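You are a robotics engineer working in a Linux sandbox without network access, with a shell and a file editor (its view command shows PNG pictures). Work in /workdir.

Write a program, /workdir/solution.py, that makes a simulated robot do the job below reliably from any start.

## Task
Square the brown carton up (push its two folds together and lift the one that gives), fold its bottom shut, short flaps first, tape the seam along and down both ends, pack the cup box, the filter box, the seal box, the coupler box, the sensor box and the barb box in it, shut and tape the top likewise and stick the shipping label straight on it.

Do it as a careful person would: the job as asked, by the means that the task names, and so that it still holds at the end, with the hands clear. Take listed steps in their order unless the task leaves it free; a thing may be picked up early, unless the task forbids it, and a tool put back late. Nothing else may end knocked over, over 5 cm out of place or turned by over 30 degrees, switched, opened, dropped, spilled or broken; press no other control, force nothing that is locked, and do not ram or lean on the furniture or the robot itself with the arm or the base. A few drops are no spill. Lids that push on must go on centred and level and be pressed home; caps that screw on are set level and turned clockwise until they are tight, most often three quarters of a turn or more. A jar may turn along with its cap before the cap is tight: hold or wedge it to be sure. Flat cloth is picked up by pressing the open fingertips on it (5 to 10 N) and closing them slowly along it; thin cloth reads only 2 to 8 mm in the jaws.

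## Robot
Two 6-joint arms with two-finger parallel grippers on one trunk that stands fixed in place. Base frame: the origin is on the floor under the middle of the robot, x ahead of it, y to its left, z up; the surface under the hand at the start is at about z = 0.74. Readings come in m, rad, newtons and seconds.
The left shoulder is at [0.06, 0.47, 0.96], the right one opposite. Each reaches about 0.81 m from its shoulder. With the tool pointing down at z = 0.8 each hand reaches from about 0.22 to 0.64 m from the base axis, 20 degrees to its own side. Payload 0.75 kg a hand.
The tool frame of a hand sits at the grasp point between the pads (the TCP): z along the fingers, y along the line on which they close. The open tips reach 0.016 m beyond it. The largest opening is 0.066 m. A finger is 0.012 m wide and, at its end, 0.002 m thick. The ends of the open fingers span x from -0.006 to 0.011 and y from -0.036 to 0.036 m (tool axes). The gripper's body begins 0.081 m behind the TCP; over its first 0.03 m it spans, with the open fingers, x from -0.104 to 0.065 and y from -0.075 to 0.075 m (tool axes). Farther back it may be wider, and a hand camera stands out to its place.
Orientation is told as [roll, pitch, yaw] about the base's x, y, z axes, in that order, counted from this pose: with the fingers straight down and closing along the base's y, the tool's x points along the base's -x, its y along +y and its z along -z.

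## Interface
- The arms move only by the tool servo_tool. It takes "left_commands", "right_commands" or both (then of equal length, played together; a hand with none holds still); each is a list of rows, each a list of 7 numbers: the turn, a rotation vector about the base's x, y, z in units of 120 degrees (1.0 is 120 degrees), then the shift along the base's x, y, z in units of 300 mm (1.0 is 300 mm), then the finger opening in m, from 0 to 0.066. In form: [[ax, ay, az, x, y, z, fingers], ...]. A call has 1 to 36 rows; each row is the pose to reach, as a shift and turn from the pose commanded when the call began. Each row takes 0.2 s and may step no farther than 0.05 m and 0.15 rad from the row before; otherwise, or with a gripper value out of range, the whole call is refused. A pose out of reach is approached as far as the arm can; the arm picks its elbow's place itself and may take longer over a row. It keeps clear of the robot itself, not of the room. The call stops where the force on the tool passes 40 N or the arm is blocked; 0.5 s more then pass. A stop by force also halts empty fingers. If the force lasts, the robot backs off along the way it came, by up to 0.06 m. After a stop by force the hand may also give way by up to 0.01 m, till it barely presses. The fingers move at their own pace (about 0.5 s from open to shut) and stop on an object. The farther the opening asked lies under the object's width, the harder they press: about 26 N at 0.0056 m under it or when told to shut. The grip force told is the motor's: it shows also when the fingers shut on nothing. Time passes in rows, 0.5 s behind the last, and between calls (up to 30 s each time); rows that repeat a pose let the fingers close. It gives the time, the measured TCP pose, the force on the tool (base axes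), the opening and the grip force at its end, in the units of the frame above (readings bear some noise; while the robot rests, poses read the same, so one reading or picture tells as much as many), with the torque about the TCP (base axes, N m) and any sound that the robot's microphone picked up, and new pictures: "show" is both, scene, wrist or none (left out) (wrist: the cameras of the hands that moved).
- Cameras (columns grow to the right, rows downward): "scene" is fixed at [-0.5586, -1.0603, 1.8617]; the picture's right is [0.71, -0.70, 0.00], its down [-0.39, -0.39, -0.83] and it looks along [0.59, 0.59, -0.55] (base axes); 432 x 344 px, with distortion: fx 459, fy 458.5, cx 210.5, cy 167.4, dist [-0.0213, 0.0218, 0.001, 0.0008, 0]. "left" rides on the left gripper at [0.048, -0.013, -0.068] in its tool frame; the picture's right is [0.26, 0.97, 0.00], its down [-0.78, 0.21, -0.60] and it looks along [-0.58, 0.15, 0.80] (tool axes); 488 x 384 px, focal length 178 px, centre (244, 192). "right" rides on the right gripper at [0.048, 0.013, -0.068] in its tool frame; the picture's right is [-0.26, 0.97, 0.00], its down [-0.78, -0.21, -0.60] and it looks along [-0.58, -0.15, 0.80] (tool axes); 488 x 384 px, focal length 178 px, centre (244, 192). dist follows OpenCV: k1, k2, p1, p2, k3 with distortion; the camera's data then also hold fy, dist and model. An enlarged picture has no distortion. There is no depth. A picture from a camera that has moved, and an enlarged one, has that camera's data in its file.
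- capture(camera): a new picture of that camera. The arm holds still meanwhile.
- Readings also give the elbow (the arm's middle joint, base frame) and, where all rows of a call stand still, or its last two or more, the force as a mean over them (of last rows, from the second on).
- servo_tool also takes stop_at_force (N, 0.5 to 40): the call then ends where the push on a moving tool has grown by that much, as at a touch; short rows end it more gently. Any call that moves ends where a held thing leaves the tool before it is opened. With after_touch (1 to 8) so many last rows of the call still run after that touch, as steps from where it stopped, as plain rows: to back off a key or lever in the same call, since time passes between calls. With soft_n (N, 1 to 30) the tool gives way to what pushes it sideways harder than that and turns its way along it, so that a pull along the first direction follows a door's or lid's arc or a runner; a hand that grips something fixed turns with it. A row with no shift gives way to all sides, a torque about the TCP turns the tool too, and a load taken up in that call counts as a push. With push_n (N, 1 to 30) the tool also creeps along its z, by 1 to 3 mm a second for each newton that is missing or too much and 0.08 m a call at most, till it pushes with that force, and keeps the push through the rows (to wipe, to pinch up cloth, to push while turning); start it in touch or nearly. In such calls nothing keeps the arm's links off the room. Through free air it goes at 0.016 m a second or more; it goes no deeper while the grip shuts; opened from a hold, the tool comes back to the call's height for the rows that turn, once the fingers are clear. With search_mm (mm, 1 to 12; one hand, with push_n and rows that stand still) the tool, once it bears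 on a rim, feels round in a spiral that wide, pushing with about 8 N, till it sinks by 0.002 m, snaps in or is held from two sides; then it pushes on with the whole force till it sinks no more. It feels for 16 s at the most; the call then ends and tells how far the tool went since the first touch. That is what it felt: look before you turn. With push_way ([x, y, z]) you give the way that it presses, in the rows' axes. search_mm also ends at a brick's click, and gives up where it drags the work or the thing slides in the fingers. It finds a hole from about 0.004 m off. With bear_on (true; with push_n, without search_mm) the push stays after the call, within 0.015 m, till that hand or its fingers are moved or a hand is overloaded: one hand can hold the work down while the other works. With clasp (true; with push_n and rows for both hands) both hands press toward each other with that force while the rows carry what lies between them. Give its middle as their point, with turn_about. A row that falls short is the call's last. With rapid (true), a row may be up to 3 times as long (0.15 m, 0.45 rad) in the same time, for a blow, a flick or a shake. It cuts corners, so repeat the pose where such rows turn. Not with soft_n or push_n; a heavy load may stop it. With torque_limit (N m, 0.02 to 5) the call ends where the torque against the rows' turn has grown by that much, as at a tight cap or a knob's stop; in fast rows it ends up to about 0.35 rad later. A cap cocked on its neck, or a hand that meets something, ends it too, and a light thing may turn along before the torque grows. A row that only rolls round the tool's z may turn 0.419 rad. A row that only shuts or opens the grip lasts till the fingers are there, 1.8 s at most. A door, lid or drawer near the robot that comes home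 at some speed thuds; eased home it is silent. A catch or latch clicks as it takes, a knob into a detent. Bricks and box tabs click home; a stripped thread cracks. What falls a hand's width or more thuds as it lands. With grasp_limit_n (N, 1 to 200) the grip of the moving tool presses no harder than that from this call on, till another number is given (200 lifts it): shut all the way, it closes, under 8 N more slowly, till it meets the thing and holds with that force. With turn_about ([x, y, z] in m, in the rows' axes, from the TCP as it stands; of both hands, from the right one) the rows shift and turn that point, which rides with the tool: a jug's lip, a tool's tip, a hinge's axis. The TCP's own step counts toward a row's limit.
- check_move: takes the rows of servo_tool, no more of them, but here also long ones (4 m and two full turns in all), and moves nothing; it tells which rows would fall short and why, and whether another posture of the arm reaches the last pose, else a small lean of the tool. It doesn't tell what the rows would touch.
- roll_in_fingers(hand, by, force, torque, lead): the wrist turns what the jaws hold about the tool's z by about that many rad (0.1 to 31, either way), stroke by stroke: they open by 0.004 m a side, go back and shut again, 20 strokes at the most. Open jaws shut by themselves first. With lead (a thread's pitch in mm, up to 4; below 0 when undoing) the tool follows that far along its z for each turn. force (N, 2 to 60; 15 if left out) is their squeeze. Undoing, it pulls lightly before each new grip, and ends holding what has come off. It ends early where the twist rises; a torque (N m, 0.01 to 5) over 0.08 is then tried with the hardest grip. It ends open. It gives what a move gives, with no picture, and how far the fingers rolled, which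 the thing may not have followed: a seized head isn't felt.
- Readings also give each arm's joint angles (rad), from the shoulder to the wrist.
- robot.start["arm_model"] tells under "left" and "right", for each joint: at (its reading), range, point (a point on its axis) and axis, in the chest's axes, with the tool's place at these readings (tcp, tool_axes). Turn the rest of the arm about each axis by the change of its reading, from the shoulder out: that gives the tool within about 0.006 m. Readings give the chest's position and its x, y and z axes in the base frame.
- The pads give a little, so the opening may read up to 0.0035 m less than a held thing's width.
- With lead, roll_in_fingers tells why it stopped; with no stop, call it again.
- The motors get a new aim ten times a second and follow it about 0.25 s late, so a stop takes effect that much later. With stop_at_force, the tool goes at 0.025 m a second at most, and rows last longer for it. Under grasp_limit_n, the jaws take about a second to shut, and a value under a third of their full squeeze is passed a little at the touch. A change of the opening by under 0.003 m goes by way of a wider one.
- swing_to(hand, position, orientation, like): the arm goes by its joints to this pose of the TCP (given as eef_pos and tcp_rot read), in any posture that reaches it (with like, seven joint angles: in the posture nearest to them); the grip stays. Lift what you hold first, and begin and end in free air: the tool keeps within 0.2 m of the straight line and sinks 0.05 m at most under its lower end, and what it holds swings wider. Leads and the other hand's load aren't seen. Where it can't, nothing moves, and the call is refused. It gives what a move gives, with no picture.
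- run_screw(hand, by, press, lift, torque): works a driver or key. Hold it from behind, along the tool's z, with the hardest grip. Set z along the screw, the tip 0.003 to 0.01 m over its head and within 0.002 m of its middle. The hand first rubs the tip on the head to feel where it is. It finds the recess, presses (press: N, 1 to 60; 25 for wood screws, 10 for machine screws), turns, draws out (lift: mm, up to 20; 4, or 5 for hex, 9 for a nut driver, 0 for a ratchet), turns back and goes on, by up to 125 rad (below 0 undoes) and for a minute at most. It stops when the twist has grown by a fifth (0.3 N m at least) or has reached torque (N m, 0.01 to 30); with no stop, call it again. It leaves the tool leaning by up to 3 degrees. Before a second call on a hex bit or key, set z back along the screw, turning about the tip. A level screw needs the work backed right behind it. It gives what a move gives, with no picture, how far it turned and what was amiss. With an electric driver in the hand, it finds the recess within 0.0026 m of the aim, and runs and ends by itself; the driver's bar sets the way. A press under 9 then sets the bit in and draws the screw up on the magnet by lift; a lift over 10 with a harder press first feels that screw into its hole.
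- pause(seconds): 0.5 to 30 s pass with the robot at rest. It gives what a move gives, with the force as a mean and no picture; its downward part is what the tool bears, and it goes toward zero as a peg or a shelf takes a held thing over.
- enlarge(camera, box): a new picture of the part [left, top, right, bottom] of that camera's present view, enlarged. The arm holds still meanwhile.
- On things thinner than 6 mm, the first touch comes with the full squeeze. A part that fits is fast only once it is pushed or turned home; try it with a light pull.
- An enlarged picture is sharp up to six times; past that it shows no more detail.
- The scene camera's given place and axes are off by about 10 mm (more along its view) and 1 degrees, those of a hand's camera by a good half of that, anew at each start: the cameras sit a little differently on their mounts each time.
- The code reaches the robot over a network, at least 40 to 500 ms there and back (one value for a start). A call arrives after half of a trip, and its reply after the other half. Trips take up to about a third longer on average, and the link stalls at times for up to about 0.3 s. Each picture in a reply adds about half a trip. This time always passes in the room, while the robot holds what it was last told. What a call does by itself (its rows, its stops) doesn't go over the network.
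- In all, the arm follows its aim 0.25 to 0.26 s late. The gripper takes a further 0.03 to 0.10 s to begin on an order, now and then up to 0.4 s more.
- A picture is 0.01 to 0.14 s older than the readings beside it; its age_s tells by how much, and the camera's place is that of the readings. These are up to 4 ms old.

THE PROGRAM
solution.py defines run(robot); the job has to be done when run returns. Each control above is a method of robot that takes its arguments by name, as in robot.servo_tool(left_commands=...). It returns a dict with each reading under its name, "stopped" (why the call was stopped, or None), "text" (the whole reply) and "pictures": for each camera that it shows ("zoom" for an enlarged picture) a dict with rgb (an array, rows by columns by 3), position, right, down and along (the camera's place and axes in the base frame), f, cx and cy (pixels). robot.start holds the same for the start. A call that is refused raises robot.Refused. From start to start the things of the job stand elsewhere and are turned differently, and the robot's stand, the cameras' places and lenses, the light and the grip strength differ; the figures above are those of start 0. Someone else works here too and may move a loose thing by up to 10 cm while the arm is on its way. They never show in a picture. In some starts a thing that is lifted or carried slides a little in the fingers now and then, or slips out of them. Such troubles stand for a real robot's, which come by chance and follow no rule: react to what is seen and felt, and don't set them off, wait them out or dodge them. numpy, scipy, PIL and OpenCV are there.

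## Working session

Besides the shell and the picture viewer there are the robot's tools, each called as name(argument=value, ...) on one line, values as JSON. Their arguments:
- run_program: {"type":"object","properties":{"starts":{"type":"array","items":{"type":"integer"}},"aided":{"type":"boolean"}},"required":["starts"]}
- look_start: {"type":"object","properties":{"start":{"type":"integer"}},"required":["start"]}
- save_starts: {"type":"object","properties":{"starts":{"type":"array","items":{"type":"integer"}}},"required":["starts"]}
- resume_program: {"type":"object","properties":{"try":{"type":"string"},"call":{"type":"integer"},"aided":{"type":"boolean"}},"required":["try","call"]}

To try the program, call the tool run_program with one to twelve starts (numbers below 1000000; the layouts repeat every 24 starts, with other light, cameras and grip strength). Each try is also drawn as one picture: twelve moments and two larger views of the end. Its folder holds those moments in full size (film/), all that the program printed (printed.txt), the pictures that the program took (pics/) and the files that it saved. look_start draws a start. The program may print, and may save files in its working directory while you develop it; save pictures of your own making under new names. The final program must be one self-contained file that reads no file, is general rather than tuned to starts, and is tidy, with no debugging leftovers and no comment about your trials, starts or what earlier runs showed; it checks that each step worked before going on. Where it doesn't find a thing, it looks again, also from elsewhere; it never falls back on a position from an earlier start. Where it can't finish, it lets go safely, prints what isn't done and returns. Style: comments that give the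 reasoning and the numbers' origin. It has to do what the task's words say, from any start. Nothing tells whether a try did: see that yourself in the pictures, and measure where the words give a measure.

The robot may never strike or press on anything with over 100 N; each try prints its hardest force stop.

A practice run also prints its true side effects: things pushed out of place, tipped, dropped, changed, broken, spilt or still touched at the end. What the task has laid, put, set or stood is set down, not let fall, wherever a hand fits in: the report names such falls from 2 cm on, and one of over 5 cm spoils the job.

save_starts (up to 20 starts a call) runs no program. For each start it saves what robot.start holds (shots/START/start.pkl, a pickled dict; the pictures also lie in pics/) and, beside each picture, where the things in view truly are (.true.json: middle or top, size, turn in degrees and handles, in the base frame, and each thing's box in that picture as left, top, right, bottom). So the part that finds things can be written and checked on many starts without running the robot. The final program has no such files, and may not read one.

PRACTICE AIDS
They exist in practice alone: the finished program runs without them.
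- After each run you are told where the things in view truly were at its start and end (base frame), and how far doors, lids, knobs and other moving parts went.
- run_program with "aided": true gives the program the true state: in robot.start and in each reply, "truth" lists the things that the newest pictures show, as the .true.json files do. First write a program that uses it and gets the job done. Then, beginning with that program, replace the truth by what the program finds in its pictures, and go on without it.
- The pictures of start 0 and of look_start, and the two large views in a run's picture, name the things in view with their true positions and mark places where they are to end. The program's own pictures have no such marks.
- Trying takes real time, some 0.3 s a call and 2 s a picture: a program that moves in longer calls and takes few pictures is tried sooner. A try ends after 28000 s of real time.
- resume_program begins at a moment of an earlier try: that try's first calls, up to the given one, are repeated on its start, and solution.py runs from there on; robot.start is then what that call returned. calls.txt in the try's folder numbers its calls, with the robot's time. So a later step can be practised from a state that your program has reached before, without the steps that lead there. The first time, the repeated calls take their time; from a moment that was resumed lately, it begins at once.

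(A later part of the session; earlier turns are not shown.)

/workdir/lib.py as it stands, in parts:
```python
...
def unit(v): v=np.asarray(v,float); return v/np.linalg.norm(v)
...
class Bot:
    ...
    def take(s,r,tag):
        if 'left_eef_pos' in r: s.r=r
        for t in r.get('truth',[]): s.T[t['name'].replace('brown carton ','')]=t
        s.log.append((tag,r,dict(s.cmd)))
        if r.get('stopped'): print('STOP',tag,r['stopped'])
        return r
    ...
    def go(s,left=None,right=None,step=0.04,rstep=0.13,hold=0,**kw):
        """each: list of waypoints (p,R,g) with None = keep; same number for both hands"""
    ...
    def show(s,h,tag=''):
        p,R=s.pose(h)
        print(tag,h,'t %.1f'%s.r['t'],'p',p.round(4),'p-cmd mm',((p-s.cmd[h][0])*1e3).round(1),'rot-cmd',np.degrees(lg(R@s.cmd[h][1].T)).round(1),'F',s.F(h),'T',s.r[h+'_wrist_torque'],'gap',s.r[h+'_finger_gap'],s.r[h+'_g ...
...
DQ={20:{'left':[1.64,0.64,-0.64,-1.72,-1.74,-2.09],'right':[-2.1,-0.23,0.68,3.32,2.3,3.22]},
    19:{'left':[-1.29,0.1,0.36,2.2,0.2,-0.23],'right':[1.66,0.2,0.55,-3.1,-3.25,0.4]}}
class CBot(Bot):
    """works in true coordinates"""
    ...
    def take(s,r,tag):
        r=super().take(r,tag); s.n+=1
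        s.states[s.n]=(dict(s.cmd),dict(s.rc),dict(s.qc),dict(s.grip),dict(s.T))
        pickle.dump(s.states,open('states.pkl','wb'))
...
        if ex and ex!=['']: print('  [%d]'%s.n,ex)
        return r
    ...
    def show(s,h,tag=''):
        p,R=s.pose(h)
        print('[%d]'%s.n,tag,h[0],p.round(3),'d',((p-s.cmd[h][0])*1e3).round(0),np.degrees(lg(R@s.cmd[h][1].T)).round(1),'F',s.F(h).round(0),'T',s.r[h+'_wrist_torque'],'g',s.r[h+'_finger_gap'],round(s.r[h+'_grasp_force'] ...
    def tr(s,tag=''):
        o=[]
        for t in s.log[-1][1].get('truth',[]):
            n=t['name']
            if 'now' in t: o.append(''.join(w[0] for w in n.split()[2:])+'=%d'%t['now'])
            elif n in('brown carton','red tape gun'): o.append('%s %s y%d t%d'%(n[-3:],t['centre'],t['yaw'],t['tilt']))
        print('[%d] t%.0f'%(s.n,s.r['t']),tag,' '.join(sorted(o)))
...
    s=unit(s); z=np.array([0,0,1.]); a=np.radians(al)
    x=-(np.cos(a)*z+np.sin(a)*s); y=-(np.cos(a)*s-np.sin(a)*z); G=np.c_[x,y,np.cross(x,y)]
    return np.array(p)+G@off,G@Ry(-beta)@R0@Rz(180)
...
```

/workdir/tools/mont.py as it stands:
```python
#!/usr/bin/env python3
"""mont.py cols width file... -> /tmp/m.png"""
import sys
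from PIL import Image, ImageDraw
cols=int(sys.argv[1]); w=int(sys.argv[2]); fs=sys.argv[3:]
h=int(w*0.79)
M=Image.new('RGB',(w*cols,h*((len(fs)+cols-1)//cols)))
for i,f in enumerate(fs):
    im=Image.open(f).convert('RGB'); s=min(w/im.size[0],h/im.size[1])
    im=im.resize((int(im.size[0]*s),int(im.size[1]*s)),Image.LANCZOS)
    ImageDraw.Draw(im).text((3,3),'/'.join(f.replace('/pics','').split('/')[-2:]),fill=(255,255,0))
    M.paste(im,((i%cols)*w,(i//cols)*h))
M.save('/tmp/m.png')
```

View /tmp/m.png

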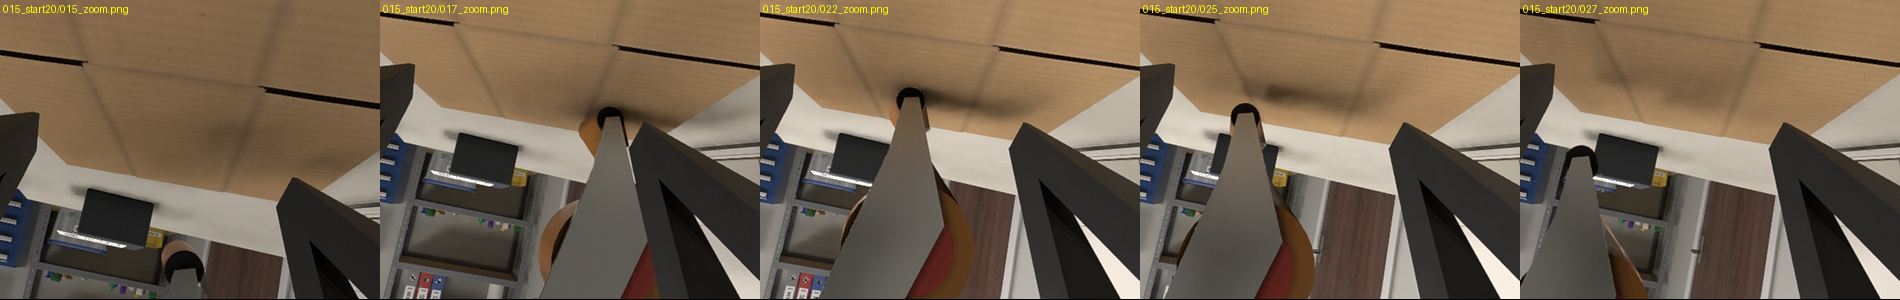

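```bash
cd /workdir && ls && cat lib.py && cat solution.py && ls runs tools
```

```text
__pycache__
lib.py
pics
runs
shots
solution.py
start0
tools
import numpy as np, pickle, time
from scipy.spatial.transform import Rotation as Rot
R0=np.diag([-1.,1.,-1.])
def rv(v): return Rot.from_rotvec(np.asarray(v,float)).as_matrix()
def lg(R): return Rot.from_matrix(R).as_rotvec()
def unit(v): v=np.asarray(v,float); return v/np.linalg.norm(v)
def Rx(d): return rv([np.radians(d),0,0])
def Ry(d): return rv([0,np.radians(d),0])
def Rz(d): return rv([0,0,np.radians(d)])
def rpy2R(r): return Rot.from_euler('xyz',r).as_matrix()@R0
def R2rpy(R): return Rot.from_matrix(R@R0.T).as_euler('xyz')
def frame(z,x=None,y=None):
    z=unit(z)
    if x is not None:
        x=np.asarray(x,float); x=unit(x-z*(x@z)); y=np.cross(z,x)
    else:
        y=np.asarray(y,float); y=unit(y-z*(y@z)); x=np.cross(y,z)
    return np.c_[x,y,z]
J=[0,1,3,4,5,6]
def rod(a,t):
    K=np.array([[0,-a[2],a[1]],[a[2],0,-a[0]],[-a[1],a[0],0]])
    return np.eye(3)+np.sin(t)*K+(1-np.cos(t))*K@K
class Kin:
    def __init__(s,m,chest):
        s.at=np.array(m['at'])[J]; s.rng=np.array(m['range'])[J]
        s.pt=np.array(m['point'])[J]+chest; s.ax=np.array([unit(m['axis'][j]) for j in J])
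        s.tcp=np.array(m['tcp'])+chest
        U,_,V=np.linalg.svd(np.array(m['tool_axes']).T); s.R=U@V
    def fk(s,q,full=False):
        R=np.eye(3); t=np.zeros(3); P=[];A=[]
        for i in range(6):
            P.append(R@s.pt[i]+t); A.append(R@s.ax[i])
            r=rod(s.ax[i],q[i]-s.at[i]); t=t+R@(s.pt[i]-r@s.pt[i]); R=R@r
        if full: return R@s.tcp+t,R@s.R,np.array(P),np.array(A)
        return R@s.tcp+t,R@s.R
    def ik(s,p,R,q0,n=60):
        q=np.array(q0,float)
        for _ in range(n):
            a,B,P,A=s.fk(q,True)
            e=np.r_[p-a,0.2*lg(R@B.T)]
            if np.linalg.norm(e)<1e-5: break
            Jm=np.r_[np.cross(A,a-P).T,0.2*A.T]
            d=np.linalg.solve(Jm.T@Jm+1e-5*np.eye(6),Jm.T@e)
            d*=min(1,0.3/np.abs(d).max())
            q=np.clip(q+d,s.rng[:,0],s.rng[:,1])
        return q,np.linalg.norm(e)
H=('left','right')
class Bot:
    def __init__(s,robot):
        s.robot=robot; s.r=robot.start; s.log=[]; s.T={}
        am=robot.start.get('arm_model') or pickle.load(open('/workdir/shots/0/start.pkl','rb'))['arm_model']
        s.kin={h:Kin(am[h],np.array([0,0,0.96])) for h in H}
        s.grip={h:min(0.066,s.r[h+'_finger_gap']) if s.r[h+'_grasp_force']<5 else 0.0 for h in H}
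        s.cmd={h:s.pose(h) for h in H}
        s.take(robot.start,'start')
    def take(s,r,tag):
        if 'left_eef_pos' in r: s.r=r
        for t in r.get('truth',[]): s.T[t['name'].replace('brown carton ','')]=t
        s.log.append((tag,r,dict(s.cmd)))
        if r.get('stopped'): print('STOP',tag,r['stopped'])
        return r
    def pose(s,h): return np.array(s.r[h+'_eef_pos']),rpy2R(s.r[h+'_tcp_rot'])
    def q(s,h): return np.array(s.r[h+'_joint angles'])[J]
    def F(s,h): return np.array(s.r[h+'_contact_force'])
    def sync(s,h): s.cmd[h]=s.pose(h)
    def play(s,paths,**kw):
        """paths: hand -> list of (p,R,g), absolute commanded poses, one per row"""
        n=max(len(v) for v in paths.values())
        paths={h:list(v)+[v[-1]]*(n-len(v)) for h,v in paths.items()}
        for i in range(0,n,36):
            a={}
            for h,v in paths.items():
                p0,Rc=s.cmd[h]
                a[h+'_commands']=[[*map(float,lg(R@Rc.T)/np.radians(120)),*map(float,(p-p0)/0.3),float(g)] for p,R,g in v[i:i+36]]
            r=s.robot.servo_tool(**a,**kw)
            for h,v in paths.items():
                p,R,g=v[i:i+36][-1]; s.cmd[h]=(np.array(p),R); s.grip[h]=g
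            s.take(r,'servo')
            if r['stopped']:
                for h in paths: s.sync(h)
                break
        return r
    def go(s,left=None,right=None,step=0.04,rstep=0.13,hold=0,**kw):
        """each: list of waypoints (p,R,g) with None = keep; same number for both hands"""
        W={h:(w if isinstance(w,list) else [w]) for h,w in zip(H,(left,right)) if w is not None}
        cur={h:(*s.cmd[h],s.grip[h]) for h in W}; paths={h:[] for h in W}
        for k in range(max(len(w) for w in W.values())):
            nx={}
            for h in W:
                w=tuple(W[h][min(k,len(W[h])-1)]); w=w+(None,)*(3-len(w))
                nx[h]=tuple(c if a is None else (np.asarray(a,float)) for a,c in zip(w,cur[h]))
            n=max(max(1,int(np.ceil(max(np.linalg.norm(nx[h][0]-cur[h][0])/step,np.linalg.norm(lg(nx[h][1]@cur[h][1].T))/rstep)))) for h in W)
            for h in W:
                d=lg(nx[h][1]@cur[h][1].T)
                for i in range(1,n+1):
                    paths[h].append((cur[h][0]+(nx[h][0]-cur[h][0])*i/n,rv(d*i/n)@cur[h][1],float(nx[h][2])))
            cur=nx
        for h in W: paths[h]+= [paths[h][-1]]*hold
        return s.play(paths,**kw)
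    def swing(s,h,p,R,like=None):
        kw={}
        if like is not None: kw['like']=[float(x) for x in np.insert(like,2,0)]
        r=s.take(s.robot.swing_to(hand=h,position=[float(x) for x in p],orientation=[float(x) for x in R2rpy(R)],**kw),'swing')
        s.cmd[h]=(np.array(p,float),R)
        return r
    def cap(s,c): return s.take(s.robot.capture(camera=c),'cap_'+c)['pictures'][c]
    def zoom(s,c,half):
        import os
        if not hasattr(s,'sc'): s.sc=pickle.load(open('/workdir/shots/%s/start.pkl'%os.getcwd().split('start')[-1],'rb'))['pictures']['scene']
        p=s.sc
        v=np.asarray(c)-p['position']; z=v@p['along']; u=p['cx']+p['f']*(v@p['right'])/z; w=p['cy']+p['f']*(v@p['down'])/z
        h=half*p['f']/z
        return s.take(s.robot.enlarge(camera='scene',box=[int(max(0,u-h)),int(max(0,w-h*.8)),int(min(432,u+h)),int(min(344,w+h*.8))]),'zoom_scene')
    def show(s,h,tag=''):
        p,R=s.pose(h)
        print(tag,h,'t %.1f'%s.r['t'],'p',p.round(4),'p-cmd mm',((p-s.cmd[h][0])*1e3).round(1),'rot-cmd',np.degrees(lg(R@s.cmd[h][1].T)).round(1),'F',s.F(h),'T',s.r[h+'_wrist_torque'],'gap',s.r[h+'_finger_gap'],s.r[h+'_grasp_force'])
    def save(s,name='log.pkl'): pickle.dump(s.log,open(name,'wb'))
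np.set_printoptions(suppress=True,linewidth=200)
DQ={20:{'left':[1.64,0.64,-0.64,-1.72,-1.74,-2.09],'right':[-2.1,-0.23,0.68,3.32,2.3,3.22]},
    19:{'left':[-1.29,0.1,0.36,2.2,0.2,-0.23],'right':[1.66,0.2,0.55,-3.1,-3.25,0.4]}}
class CBot(Bot):
    """works in true coordinates"""
    def __init__(s,robot,dq,state=None):
        import sys
        sys.stdout=open('out.txt','w',buffering=1)
        s.dq={h:np.radians(dq[h]) for h in H}; s.n=-1; s.states={}
        s.rc={};s.qc={}
        super().__init__(robot)
        for h in H: s.sync(h)
        if state:
            s.cmd,s.rc,s.qc,s.grip,T=pickle.load(open('/workdir/runs/%s/states.pkl'%state[0],'rb'))[state[1]]; s.n=state[1]
            s.T={**T,**s.T}
    def take(s,r,tag):
        r=super().take(r,tag); s.n+=1
        s.states[s.n]=(dict(s.cmd),dict(s.rc),dict(s.qc),dict(s.grip),dict(s.T))
        pickle.dump(s.states,open('states.pkl','wb'))
        ex=[l for l in r['text'].split('\n') if not l.startswith(('left','right','chest','t:','stop','taken')) and 'times;' not in l]
        if ex and ex!=['']: print('  [%d]'%s.n,ex)
        return r
    def pose(s,h): return s.kin[h].fk(s.q(h)+s.dq[h])
    def sync(s,h): s.cmd[h]=s.pose(h); s.rc[h]=s.kin[h].fk(s.q(h)); s.qc[h]=s.q(h)+s.dq[h]
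    def play(s,paths,**kw):
        n=max(len(v) for v in paths.values())
        paths={h:list(v)+[v[-1]]*(n-len(v)) for h,v in paths.items()}
        for i in range(0,n,36):
            a={}
            for h,v in paths.items():
                p0,Rc=s.rc[h]; rows=[]; worst=0
                for p,R,g in v[i:i+36]:
                    q,e=s.kin[h].ik(p,R,s.qc[h]); worst=max(worst,e); s.qc[h]=q
                    a1,B1=s.kin[h].fk(q); a2,B2=s.kin[h].fk(q-s.dq[h])
                    pr,Rr=p+a2-a1,B2@B1.T@R
                    rows.append([*map(float,lg(Rr@Rc.T)/np.radians(120)),*map(float,(pr-p0)/0.3),float(g)])
                if worst>1e-3: print('IK short',h,round(worst,4),q.round(2))
                s.rc[h]=(pr,Rr); s.cmd[h]=(np.array(p),R); s.grip[h]=g
                a[h+'_commands']=rows
            r=s.robot.servo_tool(**a,**kw)
            if r['stopped']:
                s.r=r
                for h in paths: s.sync(h)
            s.take(r,'servo')
            if r['stopped']: break
        return r
    def swing(s,h,p,R,like=None):
        q,e=s.kin[h].ik(np.array(p,float),R,s.qc[h] if like is None else like,200)
        if e>1e-3: print('IK short swing',h,e,q)
        pr,Rr=s.kin[h].fk(q-s.dq[h])
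        s.cmd[h]=(np.array(p,float),R); s.rc[h]=(pr,Rr); s.qc[h]=q
        return s.take(s.robot.swing_to(hand=h,position=[float(x) for x in pr],orientation=[float(x) for x in R2rpy(Rr)],like=[float(x) for x in np.insert(q,2,0)]),'swing')
    def show(s,h,tag=''):
        p,R=s.pose(h)
        print('[%d]'%s.n,tag,h[0],p.round(3),'d',((p-s.cmd[h][0])*1e3).round(0),np.degrees(lg(R@s.cmd[h][1].T)).round(1),'F',s.F(h).round(0),'T',s.r[h+'_wrist_torque'],'g',s.r[h+'_finger_gap'],round(s.r[h+'_grasp_force']))
    def tr(s,tag=''):
        o=[]
        for t in s.log[-1][1].get('truth',[]):
            n=t['name']
            if 'now' in t: o.append(''.join(w[0] for w in n.split()[2:])+'=%d'%t['now'])
            elif n in('brown carton','red tape gun'): o.append('%s %s y%d t%d'%(n[-3:],t['centre'],t['yaw'],t['tilt']))
        print('[%d] t%.0f'%(s.n,s.r['t']),tag,' '.join(sorted(o)))
L1,L2,L3,BEND=0.3059,0.3001,0.1997,0.1974
MT=np.array([[0,0,1.],[0,1,0],[-1,0,0]])
LO=np.array([-3.054,-1.815,0.035,-3.054,-1.832,-3.054]); HI=np.array([3.054,1.221,3.106,3.054,2.199,3.054])
def aik(h,p,R,flip=False):
    sg=-1 if h=='left' else 1
    w=p-L3*R[:,2]-[0.06,-sg*0.47,0.96]; q1=np.arctan2(w[1],w[0]); r=np.hypot(w[0],w[1]); d=np.hypot(r,w[2])
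    if d>L1+L2: return None
    up=np.arctan2(r,w[2])-np.arccos((L1*L1+d*d-L2*L2)/(2*L1*d)); e=np.pi-np.arccos((L1*L1+L2*L2-d*d)/(2*L1*L2))
    W=(rv([0,0,q1])@rv([0,up+e-np.pi/2,0])).T@R@MT.T
    k=-1 if flip else 1
    return np.array([sg*q1,up-BEND,e+BEND,sg*np.arctan2(k*W[1,0],-k*W[2,0]),k*np.arccos(np.clip(W[0,0],-1,1)),sg*np.arctan2(k*W[0,1],k*W[0,2])])
def jgo(b,rstep=0.1,**kw):
    paths={}
    for h in H:
        if h in kw:
            w=kw.pop(h); q=aik(h,np.array(w[0],float),w[1]); q0=b.qc[h]; g=w[2] if len(w)>2 else b.grip[h]
            print('jgo',h,q.round(2))
            n=int(np.abs(q-q0).sum()/rstep*0.8)+2
            paths[h]=[(*b.kin[h].fk(q0+(q-q0)*i/n),g) for i in range(1,n+1)]
    return b.play(paths,**kw)
def tip(p,R): return p-0.016*R[:,2]
def gun(p,s,al,beta=49,off=(-0.19,0.034,-0.007)):
    s=unit(s); z=np.array([0,0,1.]); a=np.radians(al)
    x=-(np.cos(a)*z+np.sin(a)*s); y=-(np.cos(a)*s-np.sin(a)*z); G=np.c_[x,y,np.cross(x,y)]
    return np.array(p)+G@off,G@Ry(-beta)@R0@Rz(180)
up=np.array([0,0,1.])
import sys
sys.path.insert(0,"/workdir")
from lib import *
def run(robot):
    b=CBot(robot,DQ[20],('014_start20',10))
    s=unit([-1,0,0]); p=np.array([0.52,-0.1,0.765])
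    def rep(t): b.show('right',t); b.take(robot.enlarge(camera='left',box=[170,110,370,267]),'z'); b.tr()
    b.go(right=[gun(p+0.05*up,s,20),gun(p-0.012*up,s,20)],step=0.006); rep('down')
    for k in (0.02,0.04,0.08):
        b.go(right=gun(p+k*s-0.012*up,s,20),step=0.006); b.show('right',k); b.tr()
    rep('')
    b.go(right=gun(p+0.1*s+0.03*up,s,20),step=0.006); rep('up')
    b.go(right=gun(p+0.13*s+0.07*up,s,20),step=0.006); rep('up2')
runs:
003_start9
004_start15
004_start18
004_start2
004_start7
005_start20
006_start19
006_start20
007_start20
008_start20
009_start20
010_start20
011_start20
012_start20
013_start20
014_start20
015_start20

tools:
ba.py
fit.py
fric.py
last.sh
mont.py
ortho_all.py
```

View /workdir/start0/pics/000_scene.png

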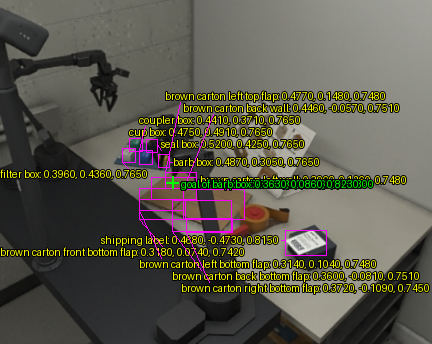

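```bash
cd /workdir && cat tools/last.sh; cat runs/015_start20/out.txt; ls runs/015_start20/pics runs/005_start20/pics runs/003_start9/pics; python tools/mont.py 2 640 runs/015_start20/pics/*zoom*.png; cat shots/20/pics/*scene*.true.json | head -c 6000
```

```text
#!/bin/bash
# last.sh [cols] [width] [glob]
d=$(ls -d /workdir/runs/* | tail -1); echo $d; cat $d/out.txt; rm -f /tmp/m.png; /workdir/tools/mont.py ${1:-4} ${2:-400} $d/pics/${3:-*zoom}.png
[11] down r [ 0.485 -0.096  0.949] d [-2. -3.  6.] [-0.   1.9  0.9] F [ 0. -1.  2.] T [-0.07, 0.14, 0.02] g 0.0219 28
[12] t38  bw=178 fbf=0 ftf=0 gun [0.52, -0.099, 0.913] y5 t91 lbf=0 ltf=0 lw=2 ton [0.409, 0.059, 0.746] y-74 t2
[13] 0.02 r [ 0.472 -0.097  0.949] d [ 5. -4.  5.] [-0.2  1.2  0.5] F [5. 3. 3.] T [0.07, -0.21, 0.01] g 0.0219 28
[13] t40  bw=178 fbf=0 ftf=0 gun [0.507, -0.1, 0.913] y4 t91 lbf=0 ltf=0 lw=2 ton [0.409, 0.059, 0.746] y-74 t2
[14] 0.04 r [ 0.453 -0.097  0.948] d [ 6. -4.  5.] [-0.4  1.3  0.4] F [4. 2. 3.] T [0.04, -0.22, 0.02] g 0.0219 28
[14] t41  bw=178 fbf=0 ftf=0 gun [0.487, -0.101, 0.913] y3 t90 lbf=0 ltf=0 lw=2 ton [0.409, 0.059, 0.746] y-74 t2
[15] 0.08 r [ 0.412 -0.096  0.95 ] d [ 5. -3.  7.] [-0.2  1.3  0.7] F [4. 2. 3.] T [0.06, -0.16, -0.02] g 0.0219 28
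[15] t43  bw=178 fbf=0 ftf=0 gun [0.447, -0.101, 0.913] y4 t91 lbf=0 ltf=0 lw=2 ton [0.409, 0.059, 0.746] y-74 t2
[15]  r [ 0.412 -0.096  0.95 ] d [ 5. -3.  7.] [-0.2  1.3  0.7] F [4. 2. 3.] T [0.06, -0.16, -0.02] g 0.0219 28
[16] t43  bw=178 fbf=0 ftf=0 gun [0.447, -0.101, 0.913] y4 t91 lbf=0 ltf=0 lw=2 ton [0.409, 0.059, 0.746] y-74 t2
[17] up r [ 0.385 -0.097  0.972] d [ -2.  -4. -14.] [-2.2  3.4  1. ] F [ 3.  2. -6.] T [0.07, 0.1, -0.03] g 0.0219 28
[18] t45  bbf=0 fbf=0 ftf=0 gun [0.419, -0.103, 0.935] y-2 t89 lbf=0 ltf=0 lw=2 ton [0.409, 0.059, 0.742] y-74 t0
[19] up2 r [ 0.357 -0.095  1.014] d [  0.  -2. -11.] [-1.9  2.9  1.4] F [ 4.  4. -6.] T [0.09, 0.08, -0.02] g 0.0219 28
[20] t48  bw=178 fbf=0 ftf=0 gun [0.391, -0.1, 0.978] y0 t89 lbf=0 ltf=0 lw=2 ton [0.409, 0.059, 0.742] y-74 t0
runs/003_start9/pics:
000_left.json
000_left.png
000_right.json
000_right.png
000_scene.json
000_scene.png
001_zoom.json
001_zoom.png
002_zoom.json
002_zoom.png
003_zoom.json
003_zoom.png
004_zoom.json
004_zoom.png
005_zoom.json
005_zoom.png
006_zoom.json
006_zoom.png

runs/005_start20/pics:
000_left.json
000_left.png
000_right.json
000_right.png
000_scene.json
000_scene.png

runs/015_start20/pics:
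015_zoom.json
015_zoom.png
017_zoom.json
017_zoom.png
022_zoom.json
022_zoom.png
025_zoom.json
025_zoom.png
027_zoom.json
027_zoom.png
{"time_s": 0.0, "things": [{"name": "brown carton", "centre": [0.409, 0.059, 0.742], "size": [0.22, 0.096, 0.004], "yaw": -74.0, "tilt": 0, "foot_top_z": [0.74, 0.743]}, {"name": "cup box", "centre": [0.599, 0.407, 0.765], "size": [0.056, 0.04, 0.035], "yaw": 135.0, "tilt": 0, "foot_top_z": [0.748, 0.783], "box": [110, 164, 127, 181]}, {"name": "brown carton inside", "top": [0.369, 0.047, 0.823], "size": [0.208, 0.148], "yaw": -74.0}, {"name": "filter box", "centre": [0.535, 0.478, 0.765], "size": [0.056, 0.04, 0.035], "yaw": 128.0, "tilt": 0, "foot_top_z": [0.748, 0.783], "box": [107, 189, 119, 197]}, {"name": "seal box", "centre": [0.539, 0.354, 0.765], "size": [0.056, 0.04, 0.035], "yaw": 130.0, "tilt": 0, "foot_top_z": [0.748, 0.783], "box": [130, 170, 147, 188]}, {"name": "coupler box", "centre": [0.475, 0.425, 0.765], "size": [0.056, 0.04, 0.035], "yaw": 137.0, "tilt": 0, "foot_top_z": [0.748, 0.783], "box": [122, 198, 133, 210]}, {"name": "sensor box", "centre": [0.479, 0.3, 0.765], "size": [0.056, 0.04, 0.035], "yaw": 136.0, "tilt": 0, "foot_top_z": [0.748, 0.783], "box": [151, 176, 167, 193]}, {"name": "barb box", "centre": [0.416, 0.372, 0.765], "size": [0.056, 0.04, 0.035], "yaw": 129.0, "tilt": 0, "foot_top_z": [0.748, 0.783], "box": [143, 200, 159, 219]}, {"name": "shipping label", "centre": [0.409, -0.455, 0.815], "size": [0.076, 0.114, 0.0], "yaw": -89.0, "tilt": 0, "foot_top_z": [0.814, 0.816], "box": [324, 74, 357, 108]}, {"name": "brown carton front bottom flap", "centre": [0.324, 0.034, 0.742], "handles": [[0.283, 0.059, 0.742]], "moves": "turns", "axis": [-0.28, 0.96, 0.0], "pivot": [0.363, 0.046, 0.742], "now": 0.0, "shut_open":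 [90.0, 0.0], "box": [220, 165, 258, 210]}, {"name": "brown carton left bottom flap", "centre": [0.319, 0.064, 0.748], "handles": [[0.296, 0.031, 0.749]], "moves": "turns", "axis": [0.28, -0.96, 0.03], "pivot": [0.358, 0.076, 0.748], "now": 0.0, "shut_open": [90.0, 0.0], "box": [215, 165, 257, 210]}, {"name": "brown carton back bottom flap", "centre": [0.369, -0.119, 0.751], "handles": [[0.348, -0.163, 0.751]], "moves": "turns", "axis": [0.28, -0.96, 0.0], "pivot": [0.408, -0.108, 0.751], "now": 0.0, "shut_open": [90.0, 0.0], "box": [243, 124, 294, 174]}, {"name": "brown carton left wall", "centre": [0.401, 0.088, 0.748], "moves": "turns", "axis": [-0.96, -0.28, 0.0], "pivot": [0.423, 0.011, 0.749], "now": 2.0, "shut_open": [90.0, 0.0], "box": [196, 149, 241, 196]}, {"name": "brown carton back wall", "centre": [0.454, -0.094, 0.751], "moves": "turns", "axis": [-0.96, -0.28, 0.0], "pivot": [0.485, -0.2, 0.749], "now": 178.0, "shut_open": [90.0, 0.0], "box": [223, 107, 279, 165]}, {"name": "parts board", "centre": [0.513, 0.395, 0.744], "size": [0.2, 0.25, 0.008], "yaw": 132.0, "tilt": 0, "foot_top_z": [0.74, 0.748], "box": [106, 157, 173, 226]}, {"name": "brown carton left top flap", "centre": [0.482, 0.112, 0.748], "handles": [[0.513, 0.121, 0.748]], "moves": "turns", "axis": [-0.28, 0.96, -0.03], "pivot": [0.443, 0.1, 0.748], "now": 0.0, "shut_open": [90.0, 0.0], "box": [181, 137, 223, 180]}]}
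```

View /tmp/m.png

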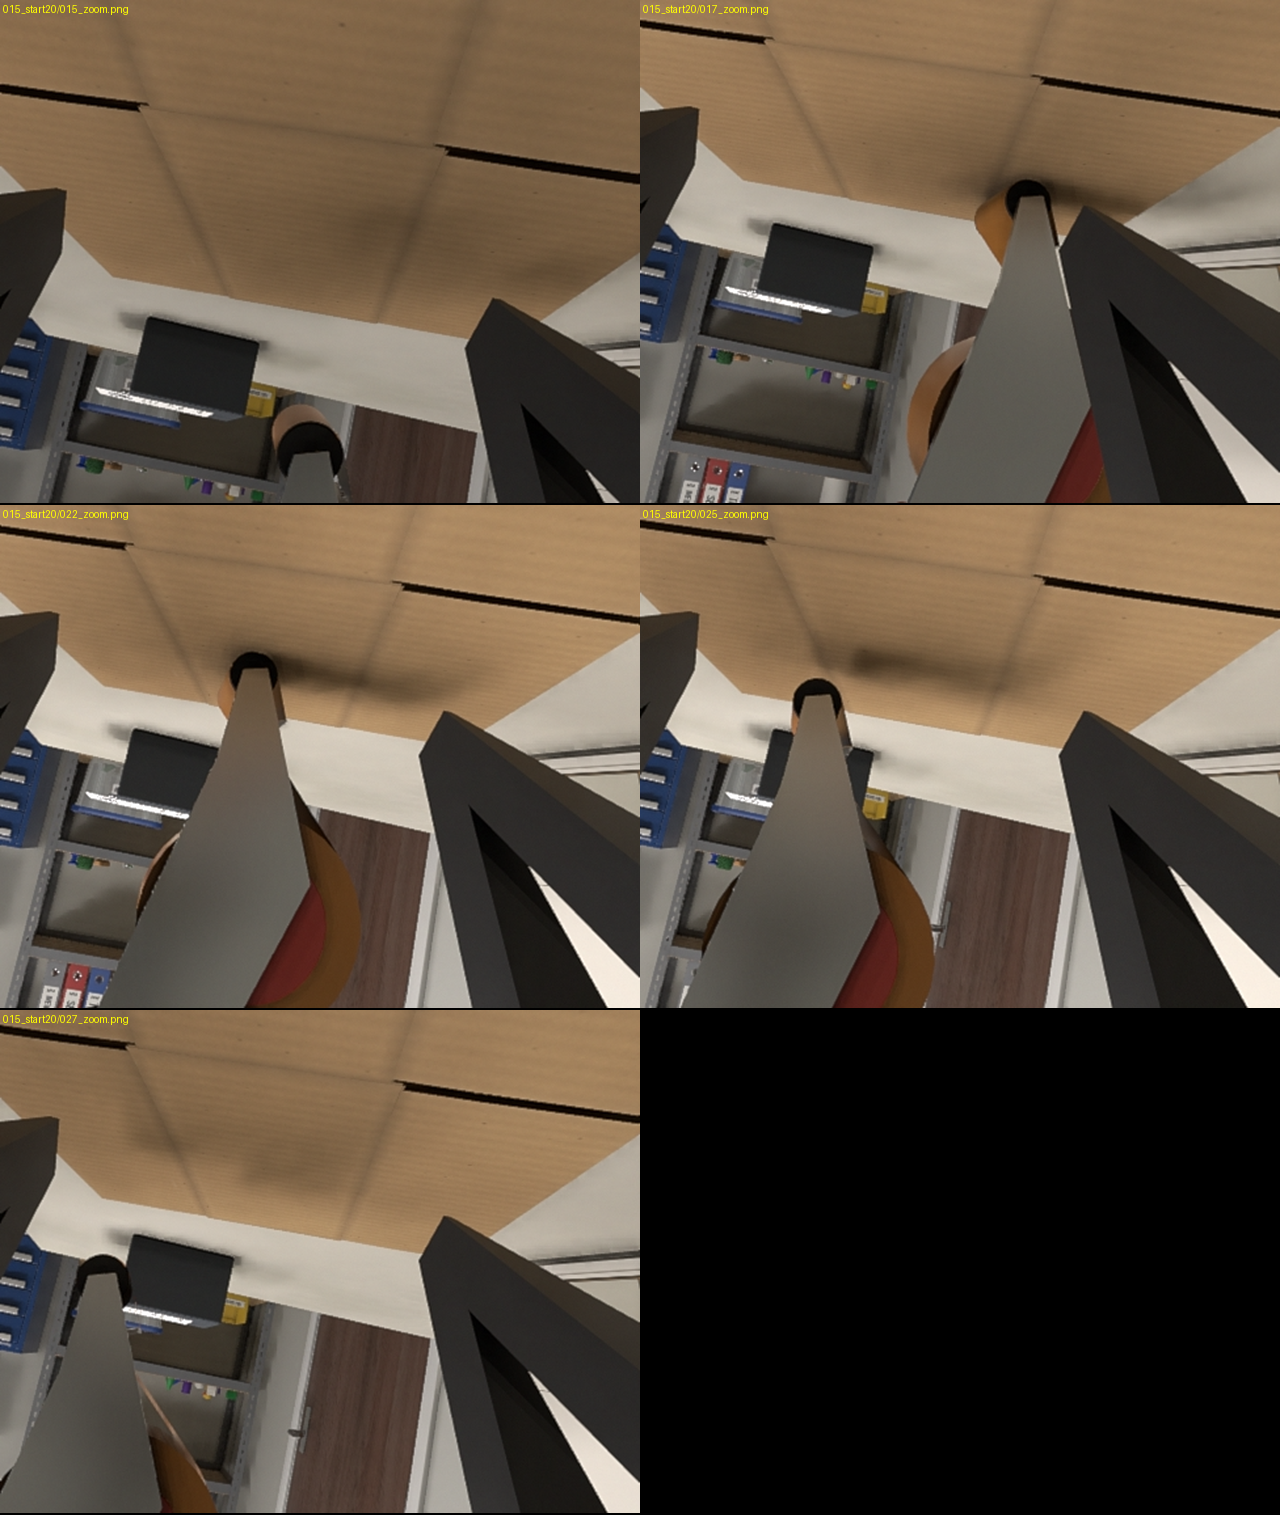

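```bash
cd /workdir && python tools/mont.py 3 440 runs/003_start9/pics/*zoom*.png; ls runs/004_start*/pics | grep png | head -50
```

```text
000_left.png
000_right.png
000_scene.png
001_zoom.png
002_zoom.png
003_zoom.png
000_left.png
000_right.png
000_scene.png
001_zoom.png
002_zoom.png
003_zoom.png
000_left.png
000_right.png
000_scene.png
001_zoom.png
002_zoom.png
003_zoom.png
000_left.png
000_right.png
000_scene.png
001_zoom.png
002_zoom.png
003_zoom.png
```

View /tmp/m.png

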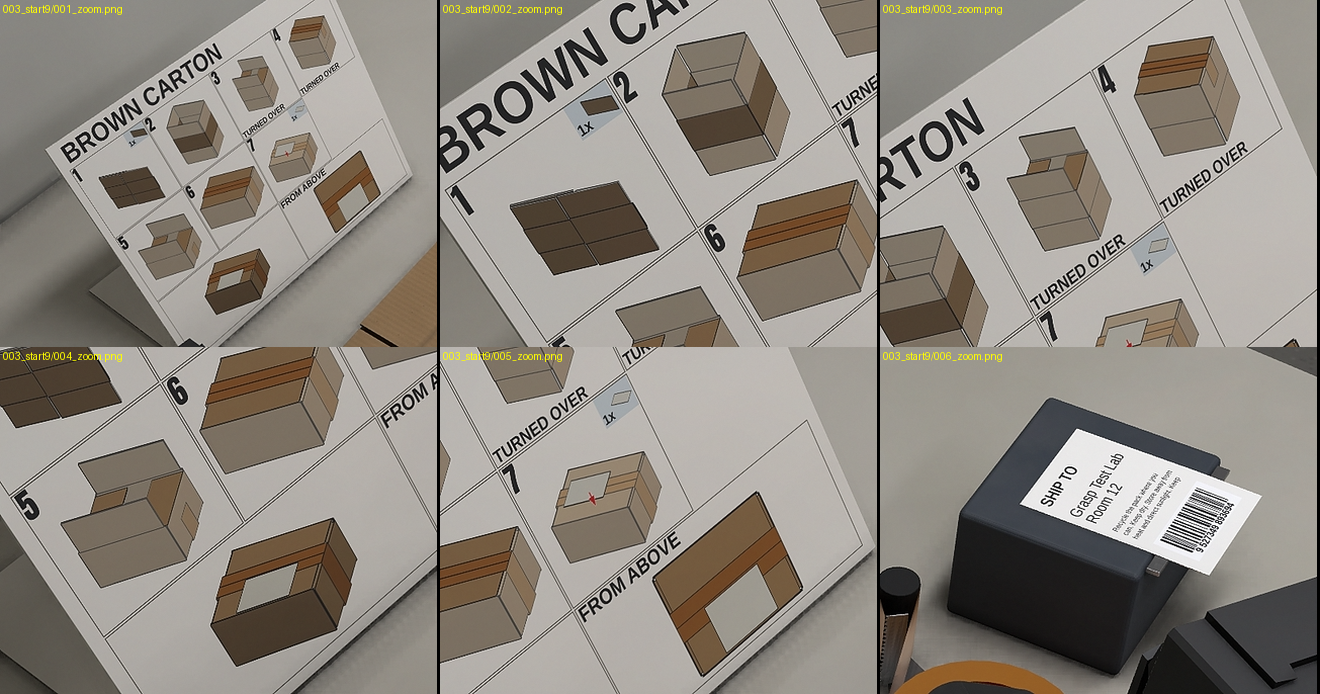

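```bash
cd /workdir && python tools/mont.py 4 400 runs/004_start*/pics/*zoom*.png
```

```text
(no output)
```

View /tmp/m.png

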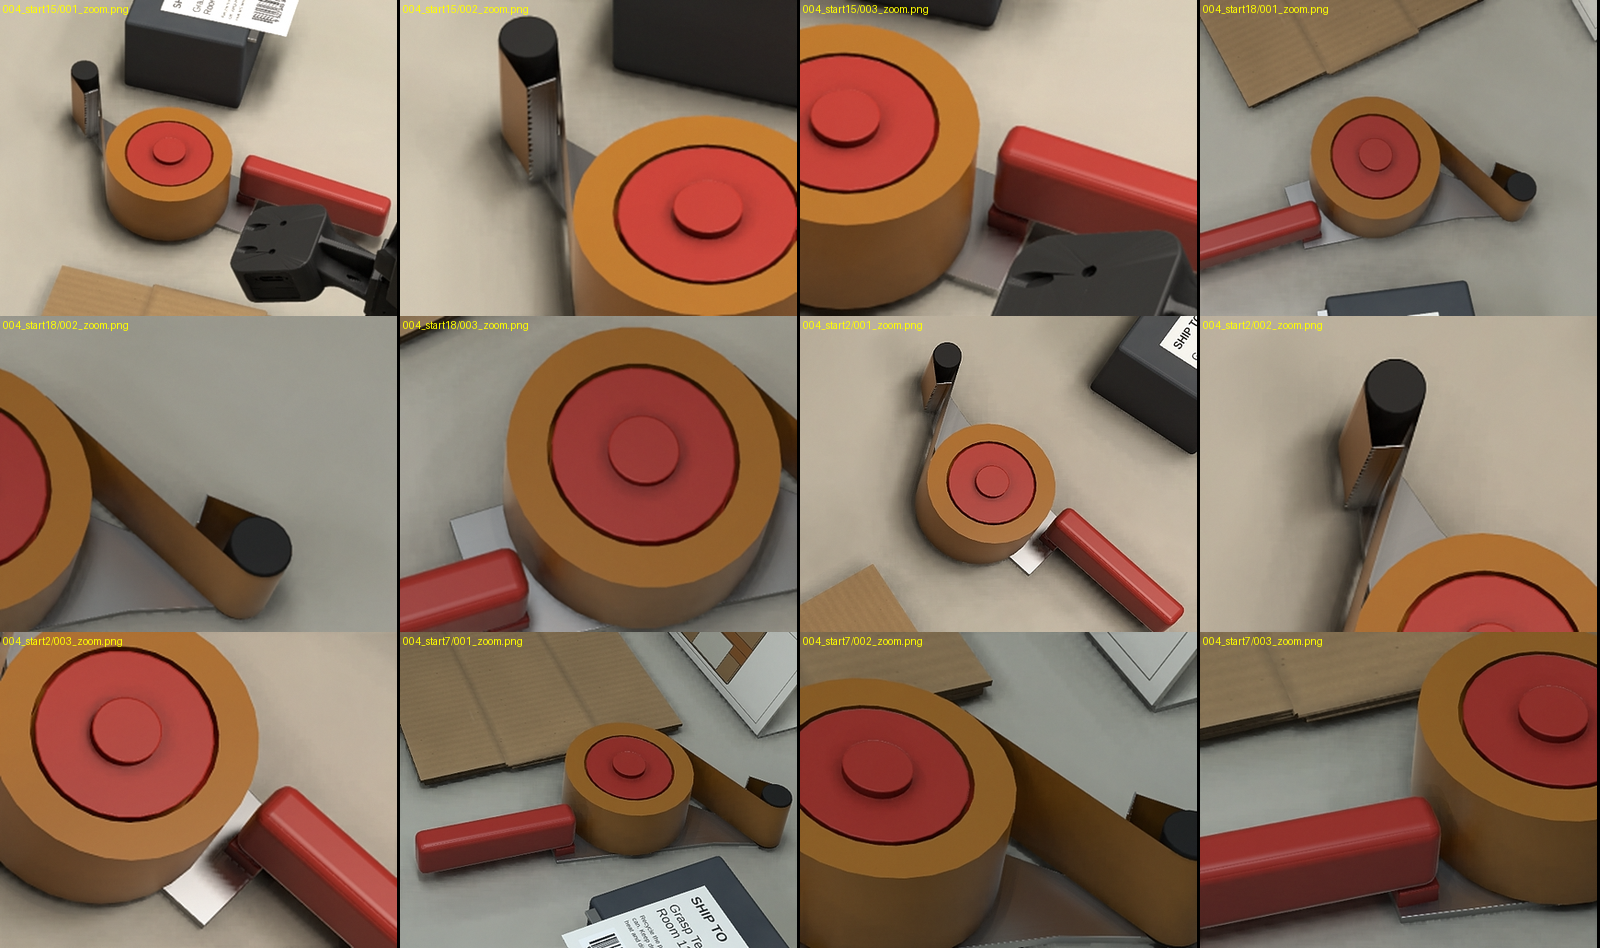

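```bash
cd /workdir && cat > solution.py <<'E'
import sys
sys.path.insert(0,"/workdir")
from lib import *
def run(robot):
    b=CBot(robot,DQ[20],('014_start20',10))
    s=unit([-1,0,0]); p=np.array([0.53,-0.1,0.765])
    def rep(t): b.show('right',t); b.take(robot.enlarge(camera='left',box=[170,110,370,267]),'z'); b.tr()
    for al in (20,0,-25):
        b.go(right=[gun(p+0.05*up,s,al)],step=0.02)
        b.go(right=[gun(p-0.028*up,s,al)],step=0.006,hold=5); b.show('right','down')
        for k in (0.02,0.05,0.09):
            b.go(right=gun(p+k*s-0.028*up,s,al),step=0.006); b.show('right',k); b.tr()
        b.go(right=gun(p+0.11*s+0.04*up,s,al),step=0.006); rep('up')
E
```

```text
(no output)
```

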